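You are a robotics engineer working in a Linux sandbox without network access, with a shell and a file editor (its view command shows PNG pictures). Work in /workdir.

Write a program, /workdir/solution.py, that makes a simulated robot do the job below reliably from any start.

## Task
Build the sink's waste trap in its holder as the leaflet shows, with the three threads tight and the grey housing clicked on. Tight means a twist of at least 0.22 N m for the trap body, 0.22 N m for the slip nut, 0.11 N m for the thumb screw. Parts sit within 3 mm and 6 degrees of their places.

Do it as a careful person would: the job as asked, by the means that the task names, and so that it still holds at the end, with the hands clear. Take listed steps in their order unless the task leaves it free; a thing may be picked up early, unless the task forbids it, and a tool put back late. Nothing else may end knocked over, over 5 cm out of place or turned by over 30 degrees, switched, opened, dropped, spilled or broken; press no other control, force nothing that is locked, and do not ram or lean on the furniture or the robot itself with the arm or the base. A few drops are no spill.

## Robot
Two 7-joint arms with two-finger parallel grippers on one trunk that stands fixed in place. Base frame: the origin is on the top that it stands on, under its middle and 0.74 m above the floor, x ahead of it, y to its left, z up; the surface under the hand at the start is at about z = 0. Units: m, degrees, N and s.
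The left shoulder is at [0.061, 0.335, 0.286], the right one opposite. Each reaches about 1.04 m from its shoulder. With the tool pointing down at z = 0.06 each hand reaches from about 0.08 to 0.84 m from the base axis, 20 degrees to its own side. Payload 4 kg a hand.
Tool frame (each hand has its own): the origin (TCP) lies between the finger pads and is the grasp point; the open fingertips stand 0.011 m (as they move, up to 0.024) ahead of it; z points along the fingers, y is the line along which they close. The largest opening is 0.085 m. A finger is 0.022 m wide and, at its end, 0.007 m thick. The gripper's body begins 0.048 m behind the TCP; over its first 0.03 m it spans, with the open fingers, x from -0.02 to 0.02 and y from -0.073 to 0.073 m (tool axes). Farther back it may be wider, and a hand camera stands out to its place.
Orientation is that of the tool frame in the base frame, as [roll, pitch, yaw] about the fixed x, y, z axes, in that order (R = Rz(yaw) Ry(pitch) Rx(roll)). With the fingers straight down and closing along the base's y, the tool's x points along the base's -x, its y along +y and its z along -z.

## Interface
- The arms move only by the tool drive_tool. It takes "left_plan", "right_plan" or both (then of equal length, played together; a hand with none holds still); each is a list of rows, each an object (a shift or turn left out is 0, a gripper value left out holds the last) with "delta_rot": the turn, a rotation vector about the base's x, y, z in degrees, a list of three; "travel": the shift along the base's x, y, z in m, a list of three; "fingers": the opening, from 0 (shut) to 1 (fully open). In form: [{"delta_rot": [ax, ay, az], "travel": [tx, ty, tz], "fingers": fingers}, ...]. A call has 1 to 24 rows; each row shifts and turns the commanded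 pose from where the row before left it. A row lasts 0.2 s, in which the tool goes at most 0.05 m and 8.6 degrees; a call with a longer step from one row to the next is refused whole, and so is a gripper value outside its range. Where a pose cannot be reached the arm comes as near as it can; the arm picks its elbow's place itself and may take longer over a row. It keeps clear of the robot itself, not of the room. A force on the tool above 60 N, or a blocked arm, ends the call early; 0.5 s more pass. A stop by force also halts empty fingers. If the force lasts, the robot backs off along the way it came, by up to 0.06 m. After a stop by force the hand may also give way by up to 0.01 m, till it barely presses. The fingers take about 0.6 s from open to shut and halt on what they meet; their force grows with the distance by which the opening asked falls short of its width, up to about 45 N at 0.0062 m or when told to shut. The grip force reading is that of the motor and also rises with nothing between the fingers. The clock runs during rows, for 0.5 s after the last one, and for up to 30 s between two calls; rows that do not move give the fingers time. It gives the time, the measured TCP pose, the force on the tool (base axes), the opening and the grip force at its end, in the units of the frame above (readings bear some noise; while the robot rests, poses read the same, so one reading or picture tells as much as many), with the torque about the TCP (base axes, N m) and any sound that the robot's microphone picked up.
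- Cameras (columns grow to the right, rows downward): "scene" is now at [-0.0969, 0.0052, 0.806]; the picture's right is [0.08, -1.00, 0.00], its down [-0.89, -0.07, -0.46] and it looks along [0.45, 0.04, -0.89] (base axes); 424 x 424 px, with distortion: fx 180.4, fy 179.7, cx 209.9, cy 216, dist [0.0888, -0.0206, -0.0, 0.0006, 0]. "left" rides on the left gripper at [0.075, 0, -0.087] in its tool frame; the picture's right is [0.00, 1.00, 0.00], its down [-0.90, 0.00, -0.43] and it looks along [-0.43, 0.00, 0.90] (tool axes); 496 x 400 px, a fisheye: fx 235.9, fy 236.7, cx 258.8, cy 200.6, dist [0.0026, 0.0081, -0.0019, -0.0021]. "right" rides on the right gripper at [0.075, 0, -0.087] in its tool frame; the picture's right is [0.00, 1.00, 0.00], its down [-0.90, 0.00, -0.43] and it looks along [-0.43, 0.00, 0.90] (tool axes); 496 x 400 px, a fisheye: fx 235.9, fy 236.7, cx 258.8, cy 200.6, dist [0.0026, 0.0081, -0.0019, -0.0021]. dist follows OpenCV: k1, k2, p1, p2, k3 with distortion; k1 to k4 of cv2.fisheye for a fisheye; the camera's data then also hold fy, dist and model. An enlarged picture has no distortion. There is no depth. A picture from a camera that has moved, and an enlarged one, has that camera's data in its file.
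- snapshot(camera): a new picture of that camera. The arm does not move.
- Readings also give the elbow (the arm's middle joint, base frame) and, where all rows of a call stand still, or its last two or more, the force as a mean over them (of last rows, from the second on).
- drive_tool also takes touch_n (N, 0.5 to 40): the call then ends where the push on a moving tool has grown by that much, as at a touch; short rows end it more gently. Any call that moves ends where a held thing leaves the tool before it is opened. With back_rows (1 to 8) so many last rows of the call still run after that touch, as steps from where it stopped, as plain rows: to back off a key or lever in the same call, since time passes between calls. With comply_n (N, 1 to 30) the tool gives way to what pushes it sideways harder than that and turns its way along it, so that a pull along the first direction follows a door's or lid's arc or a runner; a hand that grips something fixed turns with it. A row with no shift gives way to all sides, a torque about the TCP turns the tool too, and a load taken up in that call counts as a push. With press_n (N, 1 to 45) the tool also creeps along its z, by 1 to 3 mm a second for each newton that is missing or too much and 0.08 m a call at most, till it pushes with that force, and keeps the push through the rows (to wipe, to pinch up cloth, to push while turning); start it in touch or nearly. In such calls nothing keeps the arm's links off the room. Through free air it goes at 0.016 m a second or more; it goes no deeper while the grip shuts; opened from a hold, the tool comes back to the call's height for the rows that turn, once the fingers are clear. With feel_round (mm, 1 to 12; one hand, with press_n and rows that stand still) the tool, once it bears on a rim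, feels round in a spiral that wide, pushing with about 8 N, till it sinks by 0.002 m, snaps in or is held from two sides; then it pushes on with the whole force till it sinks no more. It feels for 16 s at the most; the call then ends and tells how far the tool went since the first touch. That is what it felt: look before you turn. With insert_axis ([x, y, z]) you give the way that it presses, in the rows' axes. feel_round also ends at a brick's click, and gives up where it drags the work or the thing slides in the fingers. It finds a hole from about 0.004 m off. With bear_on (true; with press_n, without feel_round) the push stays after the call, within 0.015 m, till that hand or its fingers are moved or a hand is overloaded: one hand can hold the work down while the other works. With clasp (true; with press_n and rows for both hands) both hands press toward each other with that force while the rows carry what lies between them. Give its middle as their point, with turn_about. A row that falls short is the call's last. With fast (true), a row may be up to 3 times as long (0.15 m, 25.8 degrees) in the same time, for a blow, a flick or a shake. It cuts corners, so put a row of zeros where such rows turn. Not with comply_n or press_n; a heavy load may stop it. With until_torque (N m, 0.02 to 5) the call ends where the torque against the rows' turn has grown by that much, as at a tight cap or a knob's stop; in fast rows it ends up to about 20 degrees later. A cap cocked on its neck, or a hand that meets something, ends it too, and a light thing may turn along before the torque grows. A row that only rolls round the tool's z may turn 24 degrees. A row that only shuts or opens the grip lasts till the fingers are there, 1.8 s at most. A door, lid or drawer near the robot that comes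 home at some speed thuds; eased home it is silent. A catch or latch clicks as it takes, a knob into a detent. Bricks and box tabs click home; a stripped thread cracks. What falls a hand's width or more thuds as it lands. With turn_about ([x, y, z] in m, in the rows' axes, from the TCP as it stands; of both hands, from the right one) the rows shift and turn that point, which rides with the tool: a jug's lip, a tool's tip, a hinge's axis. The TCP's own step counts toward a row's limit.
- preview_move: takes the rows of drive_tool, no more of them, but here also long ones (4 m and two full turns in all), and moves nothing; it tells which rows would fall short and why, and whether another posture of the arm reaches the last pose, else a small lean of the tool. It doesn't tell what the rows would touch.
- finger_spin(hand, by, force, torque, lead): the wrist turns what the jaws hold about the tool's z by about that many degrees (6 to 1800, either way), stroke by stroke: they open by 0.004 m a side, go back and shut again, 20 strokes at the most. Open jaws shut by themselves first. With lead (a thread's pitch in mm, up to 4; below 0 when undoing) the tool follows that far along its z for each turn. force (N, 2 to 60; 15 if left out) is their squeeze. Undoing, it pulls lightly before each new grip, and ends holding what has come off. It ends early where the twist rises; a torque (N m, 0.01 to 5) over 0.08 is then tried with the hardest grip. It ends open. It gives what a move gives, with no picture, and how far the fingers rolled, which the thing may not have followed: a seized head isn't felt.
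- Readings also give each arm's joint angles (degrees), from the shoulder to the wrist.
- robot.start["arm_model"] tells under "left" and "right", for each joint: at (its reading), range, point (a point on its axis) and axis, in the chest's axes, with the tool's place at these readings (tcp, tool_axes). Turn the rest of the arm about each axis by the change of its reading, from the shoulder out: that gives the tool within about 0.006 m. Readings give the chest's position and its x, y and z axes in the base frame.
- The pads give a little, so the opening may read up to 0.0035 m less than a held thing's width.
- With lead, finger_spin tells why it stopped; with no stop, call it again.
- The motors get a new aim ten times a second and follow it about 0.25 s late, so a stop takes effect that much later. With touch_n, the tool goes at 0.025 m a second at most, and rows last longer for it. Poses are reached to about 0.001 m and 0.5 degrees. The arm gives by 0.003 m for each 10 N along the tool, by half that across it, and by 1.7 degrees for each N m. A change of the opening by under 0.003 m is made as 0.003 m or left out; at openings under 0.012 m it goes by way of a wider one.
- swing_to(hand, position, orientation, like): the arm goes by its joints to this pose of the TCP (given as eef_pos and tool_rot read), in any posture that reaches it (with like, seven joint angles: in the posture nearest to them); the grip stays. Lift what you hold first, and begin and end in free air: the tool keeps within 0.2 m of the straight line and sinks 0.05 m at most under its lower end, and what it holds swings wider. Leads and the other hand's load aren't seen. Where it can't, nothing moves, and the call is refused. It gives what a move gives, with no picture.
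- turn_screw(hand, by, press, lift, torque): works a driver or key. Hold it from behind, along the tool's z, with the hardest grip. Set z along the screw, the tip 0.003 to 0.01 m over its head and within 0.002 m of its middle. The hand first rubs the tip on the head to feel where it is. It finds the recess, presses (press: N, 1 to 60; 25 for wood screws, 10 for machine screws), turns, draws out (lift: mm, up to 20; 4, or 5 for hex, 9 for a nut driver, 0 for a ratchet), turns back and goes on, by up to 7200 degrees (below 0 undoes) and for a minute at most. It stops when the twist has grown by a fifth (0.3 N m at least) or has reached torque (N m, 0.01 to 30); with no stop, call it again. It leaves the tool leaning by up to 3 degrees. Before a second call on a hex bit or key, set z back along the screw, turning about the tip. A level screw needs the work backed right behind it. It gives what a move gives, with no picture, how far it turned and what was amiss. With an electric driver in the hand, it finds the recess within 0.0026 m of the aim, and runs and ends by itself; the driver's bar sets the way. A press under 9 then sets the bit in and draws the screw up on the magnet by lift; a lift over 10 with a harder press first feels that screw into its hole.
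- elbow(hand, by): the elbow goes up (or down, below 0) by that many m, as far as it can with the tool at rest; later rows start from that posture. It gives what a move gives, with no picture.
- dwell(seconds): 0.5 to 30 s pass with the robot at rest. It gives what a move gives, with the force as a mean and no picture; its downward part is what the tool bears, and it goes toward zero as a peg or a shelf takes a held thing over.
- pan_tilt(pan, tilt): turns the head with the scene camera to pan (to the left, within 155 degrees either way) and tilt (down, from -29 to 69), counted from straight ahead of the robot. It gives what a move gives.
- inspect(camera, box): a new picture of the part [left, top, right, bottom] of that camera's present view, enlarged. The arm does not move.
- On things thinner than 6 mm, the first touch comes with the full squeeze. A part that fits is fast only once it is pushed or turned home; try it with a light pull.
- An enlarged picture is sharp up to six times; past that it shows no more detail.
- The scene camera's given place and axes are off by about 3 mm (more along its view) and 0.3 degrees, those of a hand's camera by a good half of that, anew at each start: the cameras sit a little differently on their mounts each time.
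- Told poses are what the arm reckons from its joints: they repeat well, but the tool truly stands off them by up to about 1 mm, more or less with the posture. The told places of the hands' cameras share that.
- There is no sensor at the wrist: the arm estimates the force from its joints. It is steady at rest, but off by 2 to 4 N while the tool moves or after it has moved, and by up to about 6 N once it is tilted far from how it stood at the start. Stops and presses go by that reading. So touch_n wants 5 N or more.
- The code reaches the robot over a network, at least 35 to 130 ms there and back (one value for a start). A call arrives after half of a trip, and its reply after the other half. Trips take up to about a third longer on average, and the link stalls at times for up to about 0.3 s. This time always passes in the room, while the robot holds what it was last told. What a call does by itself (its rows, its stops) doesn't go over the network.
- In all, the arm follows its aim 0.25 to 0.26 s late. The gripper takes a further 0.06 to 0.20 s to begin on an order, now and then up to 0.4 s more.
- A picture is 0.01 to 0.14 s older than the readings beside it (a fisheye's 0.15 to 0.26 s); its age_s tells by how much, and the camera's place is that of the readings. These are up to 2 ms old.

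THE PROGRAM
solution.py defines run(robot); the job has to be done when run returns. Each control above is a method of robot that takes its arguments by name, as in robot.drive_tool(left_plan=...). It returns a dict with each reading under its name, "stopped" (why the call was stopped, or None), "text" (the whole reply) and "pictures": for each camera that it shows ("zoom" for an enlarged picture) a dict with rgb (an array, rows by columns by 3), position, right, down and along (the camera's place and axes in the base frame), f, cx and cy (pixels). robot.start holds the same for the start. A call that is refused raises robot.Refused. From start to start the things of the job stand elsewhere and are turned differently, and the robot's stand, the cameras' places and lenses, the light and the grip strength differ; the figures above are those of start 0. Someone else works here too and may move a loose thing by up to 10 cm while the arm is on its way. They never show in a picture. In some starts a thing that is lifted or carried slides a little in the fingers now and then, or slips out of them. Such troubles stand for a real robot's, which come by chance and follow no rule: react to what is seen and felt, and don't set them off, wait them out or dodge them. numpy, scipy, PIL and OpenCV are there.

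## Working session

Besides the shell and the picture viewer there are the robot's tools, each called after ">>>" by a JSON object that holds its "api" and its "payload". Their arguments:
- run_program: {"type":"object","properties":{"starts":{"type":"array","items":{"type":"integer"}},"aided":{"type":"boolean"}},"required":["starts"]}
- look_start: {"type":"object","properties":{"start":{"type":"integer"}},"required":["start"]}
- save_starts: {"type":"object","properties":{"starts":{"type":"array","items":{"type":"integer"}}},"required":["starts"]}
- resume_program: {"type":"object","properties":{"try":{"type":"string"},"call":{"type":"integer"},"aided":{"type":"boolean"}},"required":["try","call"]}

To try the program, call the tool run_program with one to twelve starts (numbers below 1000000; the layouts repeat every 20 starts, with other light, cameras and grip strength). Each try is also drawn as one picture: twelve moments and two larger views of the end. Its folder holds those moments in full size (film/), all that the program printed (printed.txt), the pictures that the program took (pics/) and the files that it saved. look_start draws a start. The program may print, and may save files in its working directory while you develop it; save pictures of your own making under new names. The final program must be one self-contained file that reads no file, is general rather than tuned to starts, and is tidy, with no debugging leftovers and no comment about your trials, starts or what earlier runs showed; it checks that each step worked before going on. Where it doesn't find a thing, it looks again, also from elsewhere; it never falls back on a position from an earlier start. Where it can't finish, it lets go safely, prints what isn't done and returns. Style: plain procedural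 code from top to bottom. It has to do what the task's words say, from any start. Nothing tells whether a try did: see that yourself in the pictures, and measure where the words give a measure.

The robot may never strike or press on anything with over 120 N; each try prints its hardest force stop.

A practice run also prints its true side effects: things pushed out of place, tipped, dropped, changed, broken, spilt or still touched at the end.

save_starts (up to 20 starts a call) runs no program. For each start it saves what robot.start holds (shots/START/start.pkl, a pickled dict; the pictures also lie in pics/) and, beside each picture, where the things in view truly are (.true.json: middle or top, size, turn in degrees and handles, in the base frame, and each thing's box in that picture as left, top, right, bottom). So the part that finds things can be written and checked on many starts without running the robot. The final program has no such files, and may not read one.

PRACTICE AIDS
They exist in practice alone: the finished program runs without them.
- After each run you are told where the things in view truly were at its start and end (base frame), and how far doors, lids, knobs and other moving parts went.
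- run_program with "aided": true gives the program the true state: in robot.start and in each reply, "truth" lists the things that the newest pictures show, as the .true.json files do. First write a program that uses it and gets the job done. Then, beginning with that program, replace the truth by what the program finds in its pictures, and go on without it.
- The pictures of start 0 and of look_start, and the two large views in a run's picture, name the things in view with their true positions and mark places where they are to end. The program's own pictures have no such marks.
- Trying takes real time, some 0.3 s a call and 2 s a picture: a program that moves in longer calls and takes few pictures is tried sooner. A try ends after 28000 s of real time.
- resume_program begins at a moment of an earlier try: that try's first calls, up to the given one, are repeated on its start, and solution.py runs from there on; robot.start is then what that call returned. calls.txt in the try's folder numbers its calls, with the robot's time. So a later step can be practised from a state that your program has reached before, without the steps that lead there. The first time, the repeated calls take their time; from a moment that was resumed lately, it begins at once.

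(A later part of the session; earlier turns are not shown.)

View /tmp/m1.png

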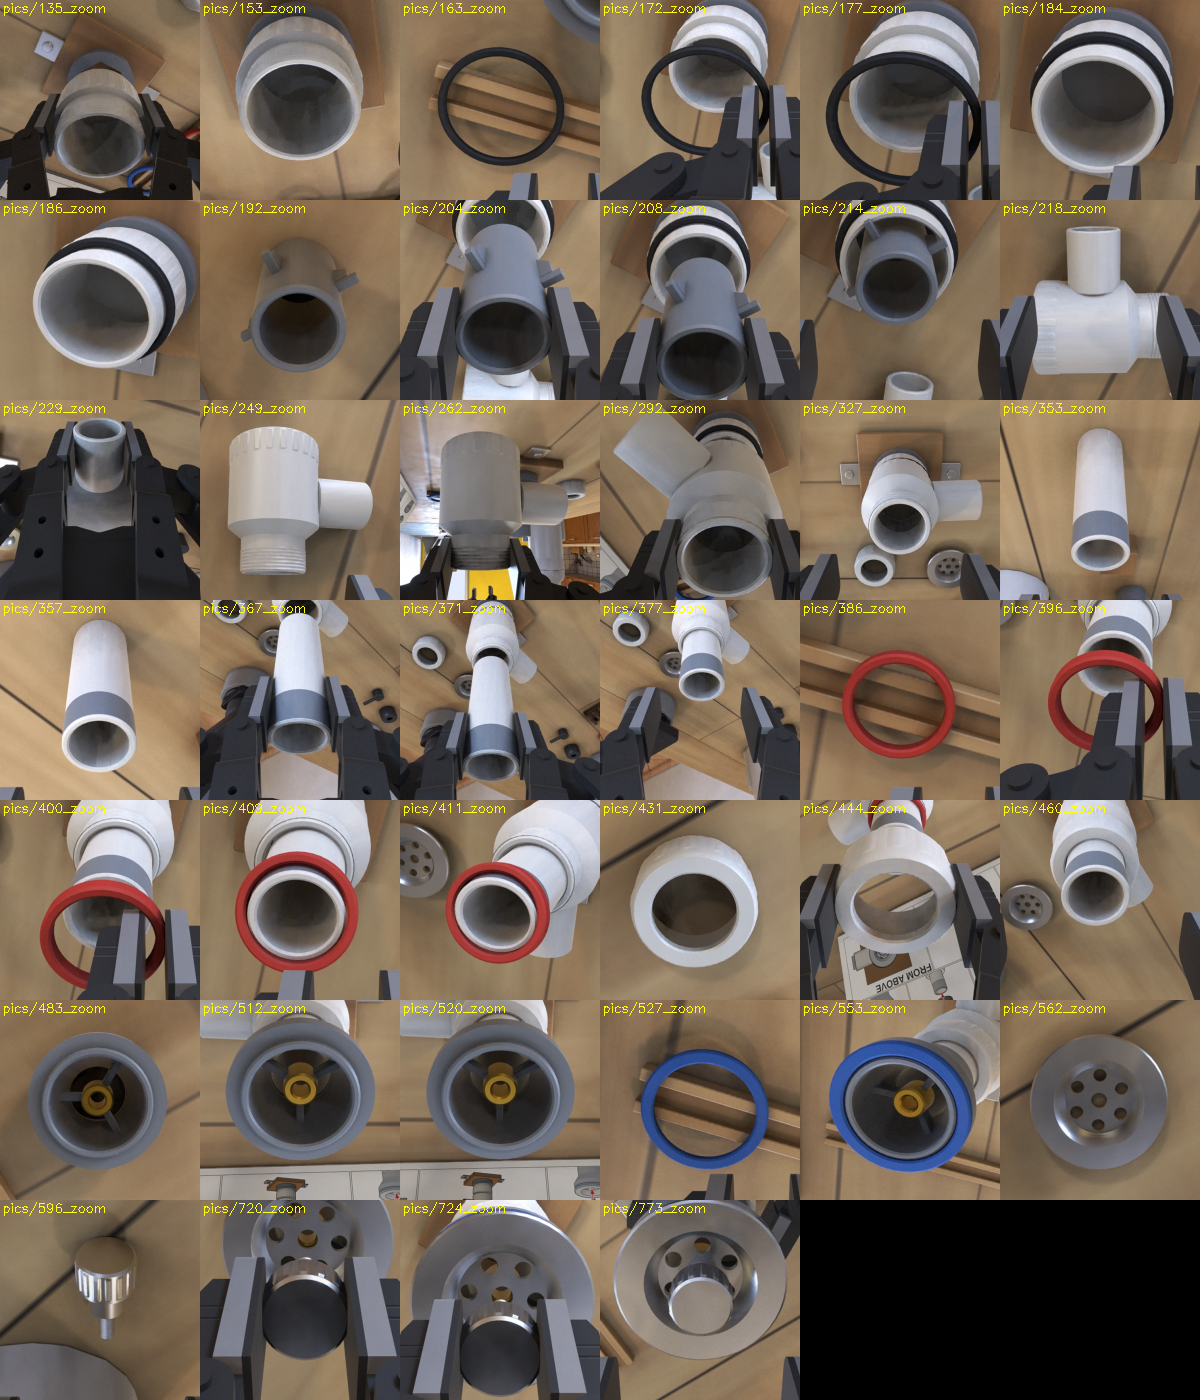

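>>> {"api": "run_program", "payload": {"starts": [410,411,412,413,414,415,416,417,418,419]}}

```text
start 410: the program ran to its end; ended at 1465 s after 545 calls; force stops 0; side effects: none; picture: runs/077_start410/film.png
truly, at the start (base frame, m): trap cup middle [0.186, -0.285, 0.031], turned -53.0 degrees; cup seal middle [0.163, 0.065, 0.011], turned -88.0 degrees; dip tube middle [0.448, -0.054, 0.03], turned -62.0 degrees; inlet pipe middle [0.241, 0.152, 0.048], turned -127.0 degrees; pipe washer middle [0.248, 0.068, 0.012], turned -88.0 degrees; waste gasket middle [0.333, 0.071, 0.011], turned -88.0 degrees; waste strainer middle [0.193, -0.155, 0.006], turned -20.0 degrees; trap body middle [0.361, -0.203, 0.025], turned 89.0 degrees; slip nut middle [0.415, 0.302, 0.012], turned -33.0 degrees; waste housing middle [0.19, -0.06, 0.023], turned 169.0 degrees; thumb screw middle [0.431, 0.214, 0.01], turned -146.0 degrees; trap leaflet middle [0.604, 0.001, 0.133], turned -89.0 degrees; soap grate middle [0.378, -0.355, 0.007], turned -86.0 degrees; screw block middle [0.288, 0.265, 0.011], turned -90.0 degrees; black pump head middle [0.264, -0.36, 0.009], turned -90.0 degrees; short flask middle [0.438, -0.435, 0.04], turned -90.0 degrees
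truly, at the end (base frame, m): trap cup middle [0.348, -0.05, 0.043], turned -32.0 degrees; cup seal middle [0.348, -0.05, 0.059], turned -87.0 degrees; dip tube middle [0.348, -0.051, 0.067], turned -60.0 degrees; inlet pipe middle [0.348, -0.05, 0.145], turned -127.0 degrees; pipe washer middle [0.348, -0.05, 0.146], turned -88.0 degrees; waste gasket middle [0.348, -0.05, 0.219], turned -87.0 degrees; waste strainer middle [0.349, -0.05, 0.218], turned -21.0 degrees; trap body middle [0.348, -0.067, 0.102], turned -91.0 degrees; slip nut middle [0.348, -0.05, 0.141], turned -53.0 degrees; waste housing middle [0.348, -0.05, 0.198], turned 169.0 degrees; thumb screw middle [0.348, -0.05, 0.22], turned -28.0 degrees; bamboo tray middle [0.308, 0.75, 0.018], turned -90.0 degrees; stone stand middle [0.323, -0.632, 0.011], turned -90.0 degrees; black collar middle [0.258, -0.435, 0.013], turned -90.0 degrees; tall flask middle [0.438, -0.835, 0.055], turned -90.0 degrees; bristle head middle [0.443, -0.735, 0.023], turned -90.0 degrees
The trap is built, tight and clicked on.

start 411: the program ran to its end; ended at 1501 s after 561 calls; force stops 0; side effects: none; picture: runs/077_start411/film.png
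truly, at the start (base frame, m): trap cup middle [0.347, -0.194, 0.031], turned -60.0 degrees; cup seal middle [0.268, 0.083, 0.011], turned -75.0 degrees; dip tube middle [0.118, 0.0, 0.03], turned 35.0 degrees; inlet pipe middle [0.254, 0.009, 0.048], turned 143.0 degrees; pipe washer middle [0.35, 0.105, 0.012], turned -75.0 degrees; waste gasket middle [0.432, 0.127, 0.011], turned -75.0 degrees; waste strainer middle [0.166, 0.191, 0.006], turned 87.0 degrees; trap body middle [0.448, -0.052, 0.025], turned -156.0 degrees; slip nut middle [0.329, 0.196, 0.012], turned -78.0 degrees; waste housing middle [0.473, 0.352, 0.023], turned 33.0 degrees; thumb screw middle [0.212, 0.267, 0.01], turned -73.0 degrees; screw block middle [0.288, 0.265, 0.011], turned -90.0 degrees; trap leaflet middle [0.624, 0.019, 0.133], turned -90.0 degrees; seal rest middle [0.35, 0.105, 0.005], turned -75.0 degrees
truly, at the end (base frame, m): trap cup middle [0.348, -0.05, 0.043], turned -90.0 degrees; cup seal middle [0.347, -0.05, 0.059], turned -80.0 degrees; dip tube middle [0.348, -0.05, 0.067], turned 32.0 degrees; inlet pipe middle [0.347, -0.05, 0.145], turned 130.0 degrees; pipe washer middle [0.347, -0.05, 0.146], turned -70.0 degrees; waste gasket middle [0.347, -0.05, 0.219], turned -87.0 degrees; waste strainer middle [0.347, -0.051, 0.218], turned 75.0 degrees; trap body middle [0.348, -0.067, 0.102], turned -90.0 degrees; slip nut middle [0.348, -0.05, 0.141], turned -99.0 degrees; waste housing middle [0.347, -0.05, 0.198], turned 22.0 degrees; thumb screw middle [0.348, -0.05, 0.22], turned 131.0 degrees; bamboo tray middle [0.308, 0.75, 0.018], turned -90.0 degrees; stone stand middle [0.323, -0.632, 0.011], turned -90.0 degrees; black collar middle [0.258, -0.435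, 0.013], turned -90.0 degrees; tall flask middle [0.438, -0.835, 0.055], turned -90.0 degrees; bristle head middle [0.443, -0.735, 0.023], turned -90.0 degrees
The trap is built, tight and clicked on.

start 412: the program ran to its end; ended at 1507 s after 594 calls; force stops 0; side effects: none; picture: runs/077_start412/film.png
truly, at the start (base frame, m): trap cup middle [0.098, -0.016, 0.031], turned 39.0 degrees; cup seal middle [0.281, 0.237, 0.011], turned -96.0 degrees; dip tube middle [0.236, 0.031, 0.03], turned -9.0 degrees; inlet pipe middle [0.45, 0.303, 0.048], turned 161.0 degrees; pipe washer middle [0.366, 0.228, 0.012], turned -96.0 degrees; waste gasket middle [0.45, 0.218, 0.011], turned -96.0 degrees; waste strainer middle [0.41, 0.508, 0.006], turned 164.0 degrees; trap body middle [0.352, -0.074, 0.025], turned 27.0 degrees; slip nut middle [0.194, 0.15, 0.012], turned -84.0 degrees; waste housing middle [0.274, 0.111, 0.023], turned 21.0 degrees; thumb screw middle [0.33, 0.307, 0.01], turned 93.0 degrees; trap leaflet middle [0.608, 0.163, 0.133], turned -89.0 degrees; seal rest middle [0.366, 0.228, 0.005], turned -96.0 degrees; soap grate middle [0.378, -0.205, 0.007], turned -86.0 degrees; black pump head middle [0.264, -0.21, 0.009], turned -90.0 degrees; short flask middle [0.438, -0.285, 0.04], turned -90.0 degrees
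truly, at the end (base frame, m): trap cup middle [0.348, 0.1, 0.043], turned 28.0 degrees; cup seal middle [0.349, 0.1, 0.059], turned -101.0 degrees; dip tube middle [0.349, 0.101, 0.067], turned -13.0 degrees; inlet pipe middle [0.348, 0.1, 0.145], turned 161.0 degrees; pipe washer middle [0.348, 0.101, 0.146], turned -78.0 degrees; waste gasket middle [0.348, 0.1, 0.219], turned -97.0 degrees; waste strainer middle [0.349, 0.1, 0.218], turned 164.0 degrees; trap body middle [0.347, 0.083, 0.102], turned -93.0 degrees; slip nut middle [0.348, 0.1, 0.141], turned -105.0 degrees; waste housing middle [0.348, 0.1, 0.198], turned 21.0 degrees; thumb screw middle [0.348, 0.1, 0.22], turned 152.0 degrees; long pump tube middle [0.408, -0.814, 0.07], turned -90.0 degrees; short pump tube middle [0.408, -0.866, 0.085], turned -90.0 degrees; tall flask middle [0.438, -0.685, 0.055], turned -90.0 degrees; bamboo tray middle [0.308, 0.9, 0.018], turned -90.0 degrees; pump block middle [0.408, -0.84, 0.047], turned -90.0 degrees
The trap is built, tight and clicked on.

start 413: the program ran to its end; ended at 1477 s after 575 calls; force stops 0; side effects: none; picture: runs/077_start413/film.png
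truly, at the start (base frame, m): trap cup middle [0.255, -0.2, 0.031], turned -12.0 degrees; cup seal middle [0.273, 0.098, 0.011], turned -83.0 degrees; dip tube middle [0.343, -0.261, 0.03], turned 4.0 degrees; inlet pipe middle [0.466, 0.257, 0.048], turned 33.0 degrees; pipe washer middle [0.358, 0.108, 0.012], turned -83.0 degrees; waste gasket middle [0.442, 0.118, 0.011], turned -83.0 degrees; waste strainer middle [0.185, 0.021, 0.006], turned 0.0 degrees; trap body middle [0.482, -0.011, 0.025], turned -84.0 degrees; slip nut middle [0.177, 0.323, 0.012], turned 40.0 degrees; waste housing middle [0.383, 0.271, 0.023], turned -66.0 degrees; thumb screw middle [0.275, 0.009, 0.01], turned -38.0 degrees; trap leaflet middle [0.622, 0.01, 0.133], turned -90.0 degrees; seal rest middle [0.358, 0.108, 0.005], turned -83.0 degrees; screw block middle [0.288, 0.265, 0.011], turned -90.0 degrees; soap grate middle [0.378, -0.355, 0.007], turned -86.0 degrees; short flask middle [0.438, -0.435, 0.04], turned -90.0 degrees
truly, at the end (base frame, m): trap cup middle [0.348, -0.05, 0.043], turned 29.0 degrees; cup seal middle [0.349, -0.05, 0.059], turned -84.0 degrees; inlet pipe middle [0.348, -0.05, 0.145], turned 30.0 degrees; waste gasket middle [0.349, -0.05, 0.219], turned -87.0 degrees; waste strainer middle [0.349, -0.05, 0.218], turned -5.0 degrees; trap body middle [0.349, -0.067, 0.102], turned -88.0 degrees; slip nut middle [0.348, -0.05, 0.141], turned 22.0 degrees; waste housing middle [0.348, -0.05, 0.198], turned -68.0 degrees; thumb screw middle [0.348, -0.05, 0.22], turned 154.0 degrees; bamboo tray middle [0.308, 0.75, 0.018], turned -90.0 degrees; stone stand middle [0.323, -0.632, 0.011], turned -90.0 degrees; black collar middle [0.258, -0.435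, 0.013], turned -90.0 degrees; tall flask middle [0.438, -0.835, 0.055], turned -90.0 degrees; bristle head middle [0.443, -0.735, 0.023], turned -90.0 degrees; long pump tube middle [0.408, -0.964, 0.07], turned -90.0 degrees; neck seal middle [0.343, -0.445, 0.005], turned -90.0 degrees
Setback: the gasket could not be lifted.
The trap is built, tight and clicked on.

start 414: the program ran to its end; ended at 1779 s after 687 calls; force stops 0; side effects: none; picture: runs/077_start414/film.png
truly, at the start (base frame, m): trap cup middle [0.297, -0.119, 0.031], turned -131.0 degrees; cup seal middle [0.265, 0.048, 0.011], turned -84.0 degrees; dip tube middle [0.191, -0.272, 0.03], turned 127.0 degrees; inlet pipe middle [0.43, -0.022, 0.048], turned -20.0 degrees; pipe washer middle [0.349, 0.057, 0.012], turned -84.0 degrees; waste gasket middle [0.434, 0.065, 0.011], turned -84.0 degrees; waste strainer middle [0.144, 0.141, 0.006], turned 94.0 degrees; trap body middle [0.421, -0.177, 0.025], turned 80.0 degrees; slip nut middle [0.384, 0.27, 0.012], turned -42.0 degrees; waste housing middle [0.499, 0.245, 0.023], turned -17.0 degrees; thumb screw middle [0.203, 0.289, 0.01], turned -17.0 degrees; trap leaflet middle [0.608, -0.027, 0.133], turned -91.0 degrees; seal rest middle [0.349, 0.057, 0.005], turned -84.0 degrees; screw block middle [0.288, 0.265, 0.011], turned -90.0 degrees; soap grate middle [0.378, -0.355, 0.007], turned -86.0 degrees; black pump head middle [0.265, -0.36, 0.009], turned -90.0 degrees
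truly, at the end (base frame, m): trap cup middle [0.348, -0.05, 0.043], turned -90.0 degrees; cup seal middle [0.348, -0.051, 0.059], turned -84.0 degrees; dip tube middle [0.348, -0.051, 0.067], turned 127.0 degrees; inlet pipe middle [0.349, -0.051, 0.145], turned -16.0 degrees; pipe washer middle [0.348, -0.05, 0.146], turned -82.0 degrees; waste gasket middle [0.349, -0.051, 0.219], turned -87.0 degrees; waste strainer middle [0.349, -0.051, 0.218], turned 95.0 degrees; trap body middle [0.347, -0.067, 0.102], turned -93.0 degrees; slip nut middle [0.348, -0.05, 0.141], turned -40.0 degrees; waste housing middle [0.349, -0.051, 0.198], turned -15.0 degrees; thumb screw middle [0.349, -0.051, 0.22], turned -128.0 degrees; bamboo tray middle [0.308, 0.75, 0.018], turned -90.0 degrees; stone stand middle [0.323, -0.632, 0.011], turned -90.0 degrees; black collar middle [0.258, -0.435, 0.013], turned -90.0 degrees; tall flask middle [0.438, -0.835, 0.055], turned -90.0 degrees; bristle head middle [0.443, -0.735, 0.023], turned -90.0 degrees
Setback: the cup is not where it was seen.
The trap is built, tight and clicked on.

start 415: the program ran to its end; ended at 1558 s after 620 calls; force stops 0; side effects: none; picture: runs/077_start415/film.png
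truly, at the start (base frame, m): trap cup middle [0.176, 0.105, 0.031], turned -19.0 degrees; cup seal middle [0.301, 0.094, 0.011], turned -76.0 degrees; dip tube middle [0.418, -0.135, 0.03], turned -159.0 degrees; inlet pipe middle [0.471, 0.226, 0.048], turned -109.0 degrees; pipe washer middle [0.383, 0.114, 0.012], turned -76.0 degrees; waste gasket middle [0.466, 0.134, 0.011], turned -76.0 degrees; waste strainer middle [0.243, -0.01, 0.006], turned -3.0 degrees; trap body middle [0.26, -0.204, 0.025], turned 31.0 degrees; slip nut middle [0.09, 0.091, 0.012], turned -84.0 degrees; waste housing middle [0.456, 0.375, 0.023], turned 78.0 degrees; thumb screw middle [0.442, 0.037, 0.01], turned -132.0 degrees; trap leaflet middle [0.623, 0.008, 0.133], turned -91.0 degrees; seal rest middle [0.383, 0.114, 0.005], turned -76.0 degrees; screw block middle [0.288, 0.265, 0.011], turned -90.0 degrees; soap grate middle [0.378, -0.355, 0.007], turned -86.0 degrees; short flask middle [0.438, -0.435, 0.04], turned -90.0 degrees
truly, at the end (base frame, m): trap cup middle [0.348, -0.05, 0.043], turned -31.0 degrees; cup seal middle [0.349, -0.05, 0.059], turned -75.0 degrees; dip tube middle [0.348, -0.051, 0.067], turned -159.0 degrees; inlet pipe middle [0.348, -0.05, 0.145], turned -105.0 degrees; pipe washer middle [0.348, -0.051, 0.146], turned -79.0 degrees; waste gasket middle [0.349, -0.05, 0.219], turned -73.0 degrees; waste strainer middle [0.349, -0.05, 0.218], turned -4.0 degrees; trap body middle [0.346, -0.067, 0.102], turned -96.0 degrees; slip nut middle [0.348, -0.05, 0.141], turned -103.0 degrees; waste housing middle [0.348, -0.05, 0.198], turned 73.0 degrees; thumb screw middle [0.348, -0.05, 0.22], turned -94.0 degrees; bamboo tray middle [0.308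, 0.75, 0.018], turned -90.0 degrees; stone stand middle [0.323, -0.632, 0.011], turned -90.0 degrees; black collar middle [0.258, -0.435, 0.013], turned -90.0 degrees; tall flask middle [0.438, -0.835, 0.055], turned -90.0 degrees; bristle head middle [0.443, -0.735, 0.023], turned -90.0 degrees
Setback: the cup could not be lifted.
Setback: the tube is not where it was seen.
The trap is built, tight and clicked on.

start 416: the program ran to its end; ended at 1519 s after 594 calls; force stops 0; side effects: none; picture: runs/077_start416/film.png
truly, at the start (base frame, m): trap cup middle [0.161, -0.209, 0.031], turned 56.0 degrees; cup seal middle [0.243, -0.027, 0.011], turned -86.0 degrees; dip tube middle [0.263, -0.312, 0.03], turned -175.0 degrees; inlet pipe middle [0.358, 0.107, 0.048], turned -133.0 degrees; pipe washer middle [0.328, -0.022, 0.012], turned -86.0 degrees; waste gasket middle [0.413, -0.016, 0.011], turned -86.0 degrees; waste strainer middle [0.411, 0.256, 0.006], turned -52.0 degrees; trap body middle [0.41, -0.349, 0.025], turned -105.0 degrees; slip nut middle [0.239, -0.121, 0.012], turned 5.0 degrees; waste housing middle [0.129, 0.156, 0.023], turned 8.0 degrees; thumb screw middle [0.307, 0.041, 0.01], turned 107.0 degrees; trap leaflet middle [0.625, -0.011, 0.133], turned -90.0 degrees; soap grate middle [0.378, -0.455, 0.007], turned -86.0 degrees; screw block middle [0.288, 0.165, 0.011], turned -90.0 degrees; seal rest middle [0.328, -0.022, 0.005], turned -86.0 degrees; short flask middle [0.438, -0.535, 0.04], turned -90.0 degrees
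truly, at the end (base frame, m): trap cup middle [0.348, -0.15, 0.043], turned 88.0 degrees; cup seal middle [0.347, -0.15, 0.059], turned -88.0 degrees; dip tube middle [0.349, -0.149, 0.067], turned -179.0 degrees; inlet pipe middle [0.348, -0.149, 0.145], turned -132.0 degrees; pipe washer middle [0.347, -0.15, 0.146], turned -103.0 degrees; waste gasket middle [0.348, -0.149, 0.219], turned -89.0 degrees; waste strainer middle [0.348, -0.15, 0.218], turned -59.0 degrees; trap body middle [0.347, -0.166, 0.102], turned -92.0 degrees; slip nut middle [0.348, -0.15, 0.141], turned -21.0 degrees; waste housing middle [0.348, -0.149, 0.198], turned 6.0 degrees; thumb screw middle [0.348, -0.149, 0.22], turned 166.0 degrees; bamboo tray middle [0.308, 0.65, 0.018], turned -90.0 degrees; stone stand middle [0.323, -0.732, 0.011], turned -90.0 degrees; black collar middle [0.258, -0.535, 0.013], turned -90.0 degrees; neck seal middle [0.343, -0.545, 0.005], turned -90.0 degrees; black pump head middle [0.265, -0.46, 0.009], turned -90.0 degrees
The trap is built, tight and clicked on.

start 417: the program ran to its end; ended at 1416 s after 549 calls; force stops 0; side effects: none; picture: runs/077_start417/film.png
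truly, at the start (base frame, m): trap cup middle [0.232, -0.178, 0.031], turned 161.0 degrees; cup seal middle [0.278, -0.015, 0.011], turned -90.0 degrees; dip tube middle [0.454, -0.158, 0.03], turned 89.0 degrees; inlet pipe middle [0.469, -0.101, 0.048], turned 180.0 degrees; pipe washer middle [0.363, -0.015, 0.012], turned -90.0 degrees; waste gasket middle [0.448, -0.015, 0.011], turned -90.0 degrees; waste strainer middle [0.142, 0.013, 0.006], turned -177.0 degrees; trap body middle [0.454, -0.333, 0.025], turned 32.0 degrees; slip nut middle [0.407, 0.066, 0.012], turned 98.0 degrees; waste housing middle [0.457, 0.212, 0.023], turned -11.0 degrees; thumb screw middle [0.364, 0.165, 0.01], turned -166.0 degrees; trap leaflet middle [0.622, -0.09, 0.133], turned -90.0 degrees; screw block middle [0.288, 0.165, 0.011], turned -90.0 degrees; seal rest middle [0.363, -0.015, 0.005], turned -90.0 degrees; soap grate middle [0.378, -0.455, 0.007], turned -86.0 degrees; short flask middle [0.438, -0.535, 0.04], turned -90.0 degrees
truly, at the end (base frame, m): trap cup middle [0.348, -0.15, 0.043], turned -150.0 degrees; cup seal middle [0.348, -0.15, 0.059], turned -89.0 degrees; dip tube middle [0.348, -0.15, 0.067], turned 89.0 degrees; inlet pipe middle [0.347, -0.15, 0.145], turned -178.0 degrees; pipe washer middle [0.348, -0.15, 0.146], turned -89.0 degrees; waste gasket middle [0.347, -0.149, 0.219], turned -83.0 degrees; waste strainer middle [0.348, -0.149, 0.218], turned -178.0 degrees; trap body middle [0.347, -0.166, 0.102], turned -91.0 degrees; slip nut middle [0.348, -0.15, 0.141], turned 75.0 degrees; waste housing middle [0.347, -0.15, 0.198], turned -11.0 degrees; thumb screw middle [0.347, -0.15, 0.22], turned -166.0 degrees; bamboo tray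 middle [0.308, 0.65, 0.018], turned -90.0 degrees; stone stand middle [0.323, -0.732, 0.011], turned -90.0 degrees; black collar middle [0.258, -0.535, 0.013], turned -90.0 degrees; neck seal middle [0.343, -0.545, 0.005], turned -90.0 degrees; black pump head middle [0.265, -0.46, 0.009], turned -90.0 degrees
The trap is built, tight and clicked on.

start 418: the program ran to its end; ended at 1701 s after 658 calls; force stops 0; side effects: none; picture: runs/077_start418/film.png
truly, at the start (base frame, m): trap cup middle [0.181, -0.114, 0.031], turned 37.0 degrees; cup seal middle [0.18, 0.264, 0.011], turned -94.0 degrees; dip tube middle [0.269, -0.122, 0.03], turned -92.0 degrees; inlet pipe middle [0.213, 0.36, 0.048], turned -105.0 degrees; pipe washer middle [0.265, 0.258, 0.012], turned -94.0 degrees; waste gasket middle [0.35, 0.253, 0.011], turned -94.0 degrees; waste strainer middle [0.272, 0.429, 0.006], turned -166.0 degrees; trap body middle [0.147, 0.02, 0.025], turned -24.0 degrees; slip nut middle [0.019, 0.106, 0.012], turned 170.0 degrees; waste housing middle [0.027, 0.465, 0.023], turned 170.0 degrees; thumb screw middle [0.24, 0.188, 0.01], turned -97.0 degrees; trap leaflet middle [0.514, 0.082, 0.133], turned -90.0 degrees; soap grate middle [0.278, -0.205, 0.007], turned -86.0 degrees; screw block middle [0.188, 0.415, 0.011], turned -90.0 degrees; short flask middle [0.338, -0.285, 0.04], turned -90.0 degrees; seal rest middle [0.265, 0.258, 0.005], turned -94.0 degrees
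truly, at the end (base frame, m): trap cup middle [0.248, 0.1, 0.043], turned 88.0 degrees; inlet pipe middle [0.248, 0.099, 0.145], turned -106.0 degrees; pipe washer middle [0.248, 0.099, 0.146], turned -100.0 degrees; waste gasket middle [0.247, 0.1, 0.219], turned -94.0 degrees; waste strainer middle [0.247, 0.099, 0.218], turned -167.0 degrees; trap body middle [0.247, 0.083, 0.102], turned -93.0 degrees; slip nut middle [0.248, 0.1, 0.141], turned 146.0 degrees; waste housing middle [0.248, 0.099, 0.198], turned 171.0 degrees; thumb screw middle [0.247, 0.099, 0.22], turned -123.0 degrees; long pump tube middle [0.308, -0.814, 0.07], turned -90.0 degrees; short pump tube middle [0.308, -0.866, 0.085], turned -90.0 degrees; tall flask middle [0.338, -0.685, 0.055], turned -90.0 degrees; pump block middle [0.308, -0.84, 0.047], turned -90.0 degrees; bristle head middle [0.343, -0.585, 0.023], turned -90.0 degrees; bamboo tray middle [0.208, 0.9, 0.018], turned -90.0 degrees; stone stand middle [0.223, -0.482, 0.011], turned -90.0 degrees
Setback: the fingers did not get hold of the nut.
The trap is built, tight and clicked on.

start 419: the program ran to its end; ended at 1457 s after 560 calls; force stops 0; side effects: none; picture: runs/077_start419/film.png
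truly, at the start (base frame, m): trap cup middle [0.26, -0.251, 0.031], turned 107.0 degrees; cup seal middle [0.214, 0.002, 0.011], turned -94.0 degrees; dip tube middle [0.251, -0.12, 0.03], turned -18.0 degrees; inlet pipe middle [0.434, -0.128, 0.048], turned 99.0 degrees; pipe washer middle [0.299, -0.004, 0.012], turned -94.0 degrees; waste gasket middle [0.384, -0.01, 0.011], turned -94.0 degrees; waste strainer middle [0.484, 0.219, 0.006], turned -21.0 degrees; trap body middle [0.34, -0.369, 0.025], turned -170.0 degrees; slip nut middle [0.158, 0.098, 0.012], turned -170.0 degrees; waste housing middle [0.305, 0.094, 0.023], turned 167.0 degrees; thumb screw middle [0.453, 0.086, 0.01], turned -7.0 degrees; trap leaflet middle [0.622, -0.09, 0.133], turned -90.0 degrees; screw block middle [0.288, 0.165, 0.011], turned -90.0 degrees; soap grate middle [0.378, -0.455, 0.007], turned -86.0 degrees; short flask middle [0.438, -0.535, 0.04], turned -90.0 degrees; seal rest middle [0.299, -0.004, 0.005], turned -94.0 degrees
truly, at the end (base frame, m): trap cup middle [0.348, -0.15, 0.043], turned 148.0 degrees; cup seal middle [0.348, -0.149, 0.059], turned -96.0 degrees; dip tube middle [0.348, -0.15, 0.067], turned -18.0 degrees; inlet pipe middle [0.348, -0.151, 0.145], turned 98.0 degrees; pipe washer middle [0.348, -0.15, 0.146], turned -81.0 degrees; waste gasket middle [0.348, -0.15, 0.219], turned -96.0 degrees; waste strainer middle [0.348, -0.151, 0.218], turned -20.0 degrees; trap body middle [0.347, -0.167, 0.102], turned -93.0 degrees; slip nut middle [0.348, -0.15, 0.141], turned 172.0 degrees; waste housing middle [0.348, -0.151, 0.198], turned 167.0 degrees; thumb screw middle [0.348, -0.151, 0.22], turned 129.0 degrees; bamboo tray middle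 [0.308, 0.65, 0.018], turned -90.0 degrees; stone stand middle [0.323, -0.732, 0.011], turned -90.0 degrees; black collar middle [0.258, -0.535, 0.013], turned -90.0 degrees; neck seal middle [0.343, -0.545, 0.005], turned -90.0 degrees; black pump head middle [0.265, -0.46, 0.009], turned -90.0 degrees
The trap is built, tight and clicked on.
```

```bash
cd /workdir/dev; for s in 305 310 311 313 314 315 316 317 318 319 325; do echo "== $s"; f=../runs/074_start$s/log.txt; grep -n 'fit[12] body\|finger_spin\|> tighten body\|> line_up\|> install pipe' $f | awk '/line_up.*body|line_up/{buf=""} {buf=buf"\n"$0} /install pipe/{print buf; exit}' | sed 's/  */ /g' | sed 's/q=\([0-9.]*\) \[[^]]*\]/q=\1/; s/TRUE \[[^]]*\]/TRUE/; s/ z \[.*//' | cut -c1-170 | grep -v '^$' ; done 2>&1 | head -150
```

```text
== 305
332: 211 432.0 > line_up body left lean 0 w 40.3 room 25.0
357: 225 466.6 fit1 body q=0.70 tilt 0.0 yaw -69 | TRUE tilt 0 yaw -69.0
359: 225 466.6 > tighten body
366: 229 479.2 fit1 body q=0.67 tilt 0.0 yaw -69 | TRUE tilt 0 yaw -69.0
390: 250 614.7 fit1 body q=0.62 tilt 0.0 yaw -88 | TRUE tilt 0 yaw -89.0
392: 250 614.7 > install pipe
== 310
307: 199 422.8 > line_up body left lean 0 w 40.3 room 25.0
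333: 215 445.0 fit1 body q=0.69 tilt 0.0 yaw -72 | TRUE tilt 0 yaw -71.0
335: 215 445.0 > tighten body
342: 219 456.7 fit1 body q=0.67 tilt 0.0 yaw -71 | TRUE tilt 0 yaw -71.0
359: 233 590.3 fit1 body q=0.69 tilt 0.0 yaw -87 | TRUE tilt 0 yaw -87.0
361: 233 590.3 > install pipe
== 311
298: 190 380.2 > line_up body right lean 0 w 40.3 room 25.0
321: 204 410.6 fit1 body q=0.71 tilt 0.0 yaw -72 | TRUE tilt 0 yaw -72.0
323: 204 410.6 > tighten body
330: 208 425.2 fit1 body q=0.62 tilt 0.0 yaw -71 | TRUE tilt 0 yaw -72.0
354: 229 561.6 fit1 body q=0.70 tilt 0.0 yaw -90 | TRUE tilt 0 yaw -90.0
356: 229 561.6 > install pipe
== 313
295: 186 384.9 > line_up body right lean 0 w 40.3 room 21.8
321: 203 415.1 fit1 body q=0.69 tilt 0.0 yaw -70 | TRUE tilt 0 yaw -71.0
323: 203 415.1 > tighten body
330: 207 425.7 fit1 body q=0.64 tilt 0.0 yaw -70 | TRUE tilt 0 yaw -71.0
347: 221 552.5 fit1 body q=0.71 tilt 0.0 yaw -88 | TRUE tilt 0 yaw -88.0
349: 221 552.5 > install pipe
== 314
380: 250 503.9 > line_up body right lean 0 w 40.3 room 25.0
406: 267 530.0 fit1 body q=0.71 tilt 0.0 yaw -73 | TRUE tilt 0 yaw -71.0
408: 267 530.0 > tighten body
415: 271 545.0 fit1 body q=0.64 tilt 0.0 yaw -70 | TRUE tilt 0 yaw -71.0
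433: 286 673.5 fit1 body q=0.70 tilt 0.0 yaw -90 | TRUE tilt 0 yaw -90.0
435: 286 673.5 > install pipe
== 315
295: 186 379.7 > line_up body left lean 0 w 40.3 room 25.0
322: 204 415.2 fit1 body q=0.63 tilt 0.0 yaw -71 | TRUE tilt 0 yaw -71.0
324: 204 415.2 > tighten body
332: 209 431.6 fit1 body q=0.69 tilt 0.0 yaw -71 | TRUE tilt 0 yaw -71.0
347: 221 561.6 fit1 body q=0.68 tilt 0.0 yaw -92 | TRUE tilt 0 yaw -91.0
349: 221 561.6 > install pipe
== 316
537: 340 785.6 > line_up body left lean 1 w 40.3 room 25.0
563: 357 814.8 fit1 body q=0.65 tilt 0.0 yaw -70 | TRUE tilt 0 yaw -71.0
565: 357 814.8 > tighten body
572: 361 829.2 fit1 body q=0.66 tilt 0.0 yaw -71 | TRUE tilt 0 yaw -71.0
593: 379 967.5 fit1 body q=0.65 tilt 0.0 yaw -90 | TRUE tilt 0 yaw -90.0
595: 379 967.5 > install pipe
== 317
463: 299 628.0 > line_up body right lean 0 w 40.3 room 25.0
487: 314 650.5 fit1 body q=0.65 tilt 0.0 yaw -72 | TRUE tilt 0 yaw -71.0
489: 314 650.5 > tighten body
496: 318 664.9 fit1 body q=0.63 tilt 0.0 yaw -71 | TRUE tilt 0 yaw -71.0
517: 336 796.8 fit1 body q=0.69 tilt 0.0 yaw -87 | TRUE tilt 0 yaw -87.0
519: 336 796.8 > install pipe
== 318
347: 227 480.3 > line_up body left lean 0 w 40.3 room 25.0
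373: 242 519.1 fit1 body q=0.68 tilt 0.0 yaw -76 | TRUE tilt 0 yaw -74.0
375: 242 519.1 > tighten body
382: 246 531.3 fit1 body q=0.65 tilt 0.0 yaw -75 | TRUE tilt 0 yaw -74.0
398: 259 655.9 fit1 body q=0.62 tilt 0.0 yaw -91 | TRUE tilt 0 yaw -91.0
400: 259 655.9 > install pipe
== 319
309: 201 402.6 > line_up body right lean 15 w 40.3 room 23.4
331: 214 424.1 fit1 body q=0.64 tilt 0.0 yaw -73 | TRUE tilt 0 yaw -73.0
333: 214 424.1 > tighten body
340: 218 435.8 fit1 body q=0.62 tilt 0.0 yaw -72 | TRUE tilt 0 yaw -73.0
357: 232 562.3 fit1 body q=0.67 tilt 0.0 yaw -89 | TRUE tilt 0 yaw -89.0
359: 232 562.3 > install pipe
== 325
399: 249 509.5 > line_up body right lean 0 w 40.3 room 20.8
425: 266 546.4 fit1 body q=0.74 tilt 0.0 yaw -72 | TRUE tilt 0 yaw -72.0
427: 266 546.4 > tighten body
434: 270 560.6 fit1 body q=0.67 tilt 0.0 yaw -71 | TRUE tilt 0 yaw -72.0
455: 288 700.9 fit1 body q=0.68 tilt 0.0 yaw -87 | TRUE tilt 0 yaw -88.0
457: 288 700.9 > install pipe
```

```bash
cd /workdir/dev; cat log.py | head -120; tail -5 ../runs/074_start315/log.txt | cut -c1-600; grep -n 'spin' ../runs/074_start315/log.txt | cut -c1-300
```

```text
# ======== development logging
import pickle, time, os, traceback
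np.set_printoptions(precision=4, suppress=True, linewidth=200)
TN = {'cup':'trap cup','seal':'cup seal','tube':'dip tube','pipe':'inlet pipe','washer':'pipe washer','gasket':'waste gasket','strainer':'waste strainer','body':'trap body','nut':'slip nut','housing':'waste housing','screw':'thumb screw','block':'screw block'}
L = {'n': 0, 'truth': {}, 'file': None, 'depth': 0, 'cpu': time.process_time(), 'k': 0}
def log(*a):
    if L['file'] is None: L['file'] = open('log.txt', 'w')
    print(f"{L['n']:4d} {job['now'].get('t', 0):7.1f} " + '  ' * L['depth'] + ' '.join(str(x) for x in a), file=L['file'], flush=True)
def mm(v): return '[' + ' '.join(f'{x * 1000:.1f}' for x in v) + ']'
def ps(p): return f"{mm(p[:3, 3])} tilt {angle_between(p[:3, 2], Z):.1f} yaw {heading(p[:3, 0]):.0f}"
def tr(name, pose=None):
    t = L['truth'].get(TN.get(name))
    if not t or t[0] < L['n']: return ''
    t = t[1]
    d = '' if pose is None else ' err ' + mm(middle_of(name, pose) - t['centre'])
    return f"| TRUE {mm(t['centre'])} tilt {t['tilt']} yaw {t['yaw']} z {mm(t['foot_top_z'])}{d}"
_act = act
def act(name, **arguments):
    cpu = time.process_time() - L['cpu']
    if L['n'] > 1250 or time.time() - L.setdefault('t0', time.time()) > 3000: raise RuntimeError('too long')
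    try: r = _act(name, **arguments)
    except Setback as e:
        log('REFUSED', name, e); raise
    L['n'] += 1; L['cpu'] = time.process_time()
    for t in r.get('truth') or []: L['truth'][t['name']] = (L['n'], t)
    hand = arguments.get('hand') or ('left' if 'left_plan' in arguments else 'right' if 'right_plan' in arguments else None)
    opts = {k: (np.round(v, 3).tolist() if isinstance(v, list) else v) for k, v in arguments.items() if k not in ('left_plan', 'right_plan', 'hand', 'position', 'orientation', 'like')}
    rows = arguments.get('left_plan') or arguments.get('right_plan')
    s = f". {name[:6]} {(hand or '-')[0]} " + (f"{len(rows)}r " if rows else '') + (f"f={rows[0]['fingers'] * 85:.1f} " if rows and 'fingers' in rows[0] else '') + (str(opts) if opts else '')
    if hand: s += f" -> {mm(r[hand + '_eef_pos'])} F{np.round(r[hand + '_wrist_force'], 1)} w{r[hand + '_gripper_width'] * 1000:.1f} j7 {r[hand + '_joint angles'][6]:.0f}"
    if r.get('stopped'): s += f" STOP {r['stopped']}"
    if r.get('heard'): s += f" HEARD {r['heard']}"
    extra = [l for l in r.get('text', '').split('\n') if l and not l.startswith(('t:', 'left', 'right', 'chest', 'head', 'stopped', 'heard'))]
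    if name in ('finger_spin',) or 'feel_round' in arguments or 'until_torque' in arguments: s += f" M{r[hand + '_moment']} {extra}"
    if cpu > 1.5: s += f' cpu {cpu:.1f}'
    log(s)
    return r
def picture(tag, view, items):
    L['k'] += 1
    name = f"v{L['n']:04d}_{tag}"
    im = np.ascontiguousarray(view['rgb'][:, :, ::-1]).astype(np.uint8)
    meta = {k: x for k, x in view.items() if isinstance(k, str) and k not in ('rgb', 'tones', *SHADES)}
    meta.update(png=cv2.imencode('.png', im)[1], items=items, table=job['lens'][view['camera']]['table'], tool=tool_of(view['camera']), width=width_of(view['camera']), truth={k: t for k, (n, t) in L['truth'].items() if n == L['n']}, poses=dict(job['poses']), built=list(job['built']))
    pickle.dump(meta, open(name + '.pkl', 'wb'))
    for n, pose, others in items:
        p, w = visible_edges(view, n, pose, others, 2.5 * MM)
        for u in project(view, apply(pose, p)): cv2.circle(im, tuple(int(round(x * 8)) for x in u), 7, (0, 255, 0), -1, cv2.LINE_AA, 3)
    cv2.putText(im, name, (4, 16), 0, 0.55, (0, 0, 255), 2)
    cv2.imwrite(name + '.jpg', im)
_best_fit = best_fit
def best_fit(views, name, starts, shifts, freedoms, others=(), possible=lambda p: True):
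    q, pose = _best_fit(views, name, starts, shifts, freedoms, others, possible)
    if not L.get('held'):
        log(f'fit{len(views)} {name} q={q:.2f}', ps(pose), tr(name, pose))
        for k, view in enumerate(views): picture(name + ['', '_b'][k], view, [(name, pose, others)])
    return q, pose
_has_colour = has_colour
def has_colour(view, name, pose, others=()):
    if name not in RINGS: return True
    points = apply(pose, skin_points(view, name, pose))
    points = points[unhidden(points, view['pose'][:3, 3], others, view['boxes'])]
    L.setdefault('col', []).append(round(float(sample(likeness(view, COLOURS[name]), project(view, points)).mean()), 2) if len(points) > 3 else -1)
    return _has_colour(view, name, pose, others)
_fit_held = fit_held
def fit_held(view, grip):
    before = tool_of(grip['hand']) @ grip['held']
    pose = before
    try:
        L['held'] = True; pose = _fit_held(view, grip)
        q = refine([view], grip['name'], pose, slides(Z), (), 0.5)[0]
        log(f"held {grip['name']} q={q:.2f}", ps(pose), 'moved', mm(pose[:3, 3] - before[:3, 3]), tr(grip['name'], pose))
        return pose
    finally:
        L['held'] = False; picture('held_' + grip['name'], view, [(grip['name'], pose, ())])
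def traced(fn, show=lambda *a: '', result=lambda r: ''):
    def wrapper(*a, **k):
        log(f'> {fn.__name__}', show(*a))
        L['depth'] += 1; L['col'] = []
        try: r = fn(*a, **k)
        except Setback as e:
            log(f'!! {fn.__name__}: {e}', L['col'][:30] or ''); raise
        finally: L['depth'] -= 1
        if result(r): log(f'< {fn.__name__}', result(r), ('colour ' + str(L['col'][:30])) if L['col'] and fn.__name__.startswith('look') else '')
        return r
    return wrapper
def gs(g): return f"{g['name']} {g['hand']} lean {lean_of(g['held']):.0f} w {g['width'] * 1000:.1f} room {g['room'] * 1000:.1f}"
def strs(*a): return ' '.join(gs(x) if isinstance(x, dict) and 'held' in x else x if isinstance(x, str) else '' for x in a)
for _n in 'study search survey look_where_left look_down get_bearings pick_up put_down regrip withdraw line_up find_hexagon set_in press_down grip_in_trap hold_housing release_housing tighten click_housing leave_off let_go stand_over_trap'.split():
    if _n in globals(): globals()[_n] = traced(globals()[_n], strs)
look_at = traced(look_at, strs, ps); look_in_trap = traced(look_in_trap, strs, ps)
calibrate = traced(calibrate, strs, lambda r: ps(r) + ' mounts ' + ' '.join(mm(job['mount'][h][:3, 3]) + str(Rotation.from_matrix(job['mount'][h][:3, :3]).as_rotvec(degrees=True).round(2)) for h in HANDS))
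plan_set_in = traced(plan_set_in, strs, lambda r: f'room {r[0] * 1000:.1f} ' + (ps(r[1]) if r[1] is not None else ''))
lower = traced(lower, strs, lambda r: f'{r * 1000:.1f}')
_travel = travel
def travel(hand, joints, pose=None):
    grip = job['load'].get(hand); salt, *drops = open('/workdir/dev/inject.txt').read().split()
    if grip and grip['name'] in drops and grip['name'] not in job.setdefault('dropped', set()):
        rng = np.random.default_rng([int(salt), ORDER.index(grip['name']), int(1e3 * job['poses']['holder'][0, 3]), int(1e3 * (1 + job['poses']['holder'][1, 3]))])
        share, early = rng.uniform(0.05, 0.95), rng.random() < 0.4
        if early or near_axis(forward(hand, joints)[2][:3, 3], 0.05):
            job['dropped'].add(grip['name']); park(other(hand))
            way = [joints_of(hand), *find_way(hand, joints, tool_balls(hand), obstacles())]
            ends = np.cumsum([np.abs(b - a).max() + 1 for a, b in zip(way, way[1:])]); k = int(np.searchsorted(ends, share * ends[-1]))
            for stop in way[1:k + 1]: swing_along(hand, stop)
            swing_along(hand, way[k + 1] + (way[k] - way[k + 1]) * (ends[k] - share * ends[-1]) / (ends[k] - (ends[k - 1] if k else 0)))
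            log('DROP', grip['name'], ps(tool_of(hand) @ grip['held']))
            v = rng.normal(0, 0.008, 3) * [1, 1, 0]
            drive(hand, [{'fingers': min(1, (grip['width'] + 0.014) / 0.085), 'travel': v.tolist()}] + [{'travel': v.tolist()}] + [{}] * 3); squeeze(grip)
            raise Setback('injected drop')
    return _travel(hand, joints, pose)
_identify = identify
def identify(view):
    before = set(job['poses']); _identify(view)
    for n in job['poses']:
        if n not in before: log('found', n, ps(job['poses'][n]))
    log('missing', missing())
_install = traced(install, strs)
def slim(v): return {k: x for k, x in v.items() if isinstance(k, str)} if isinstance(v, dict) else v
 547  1434.8       . drive_ l 6r  -> [362.6 27.9 181.1] F[ 3.4 -2.4 -0.9] w68.4 j7 0
 547  1434.8 > leave_off 
 548  1437.6   . swing_ l  -> [392.7 340.1 202.8] F[ 3.1 -2.5 -1.4] w68.4 j7 0
 549  1440.5   . swing_ l  -> [157.2 693.8 309.5] F[ 0.  -1.2 -2.3] w68.4 j7 1
 549  1440.5 end; real 1156 cpu 117
```

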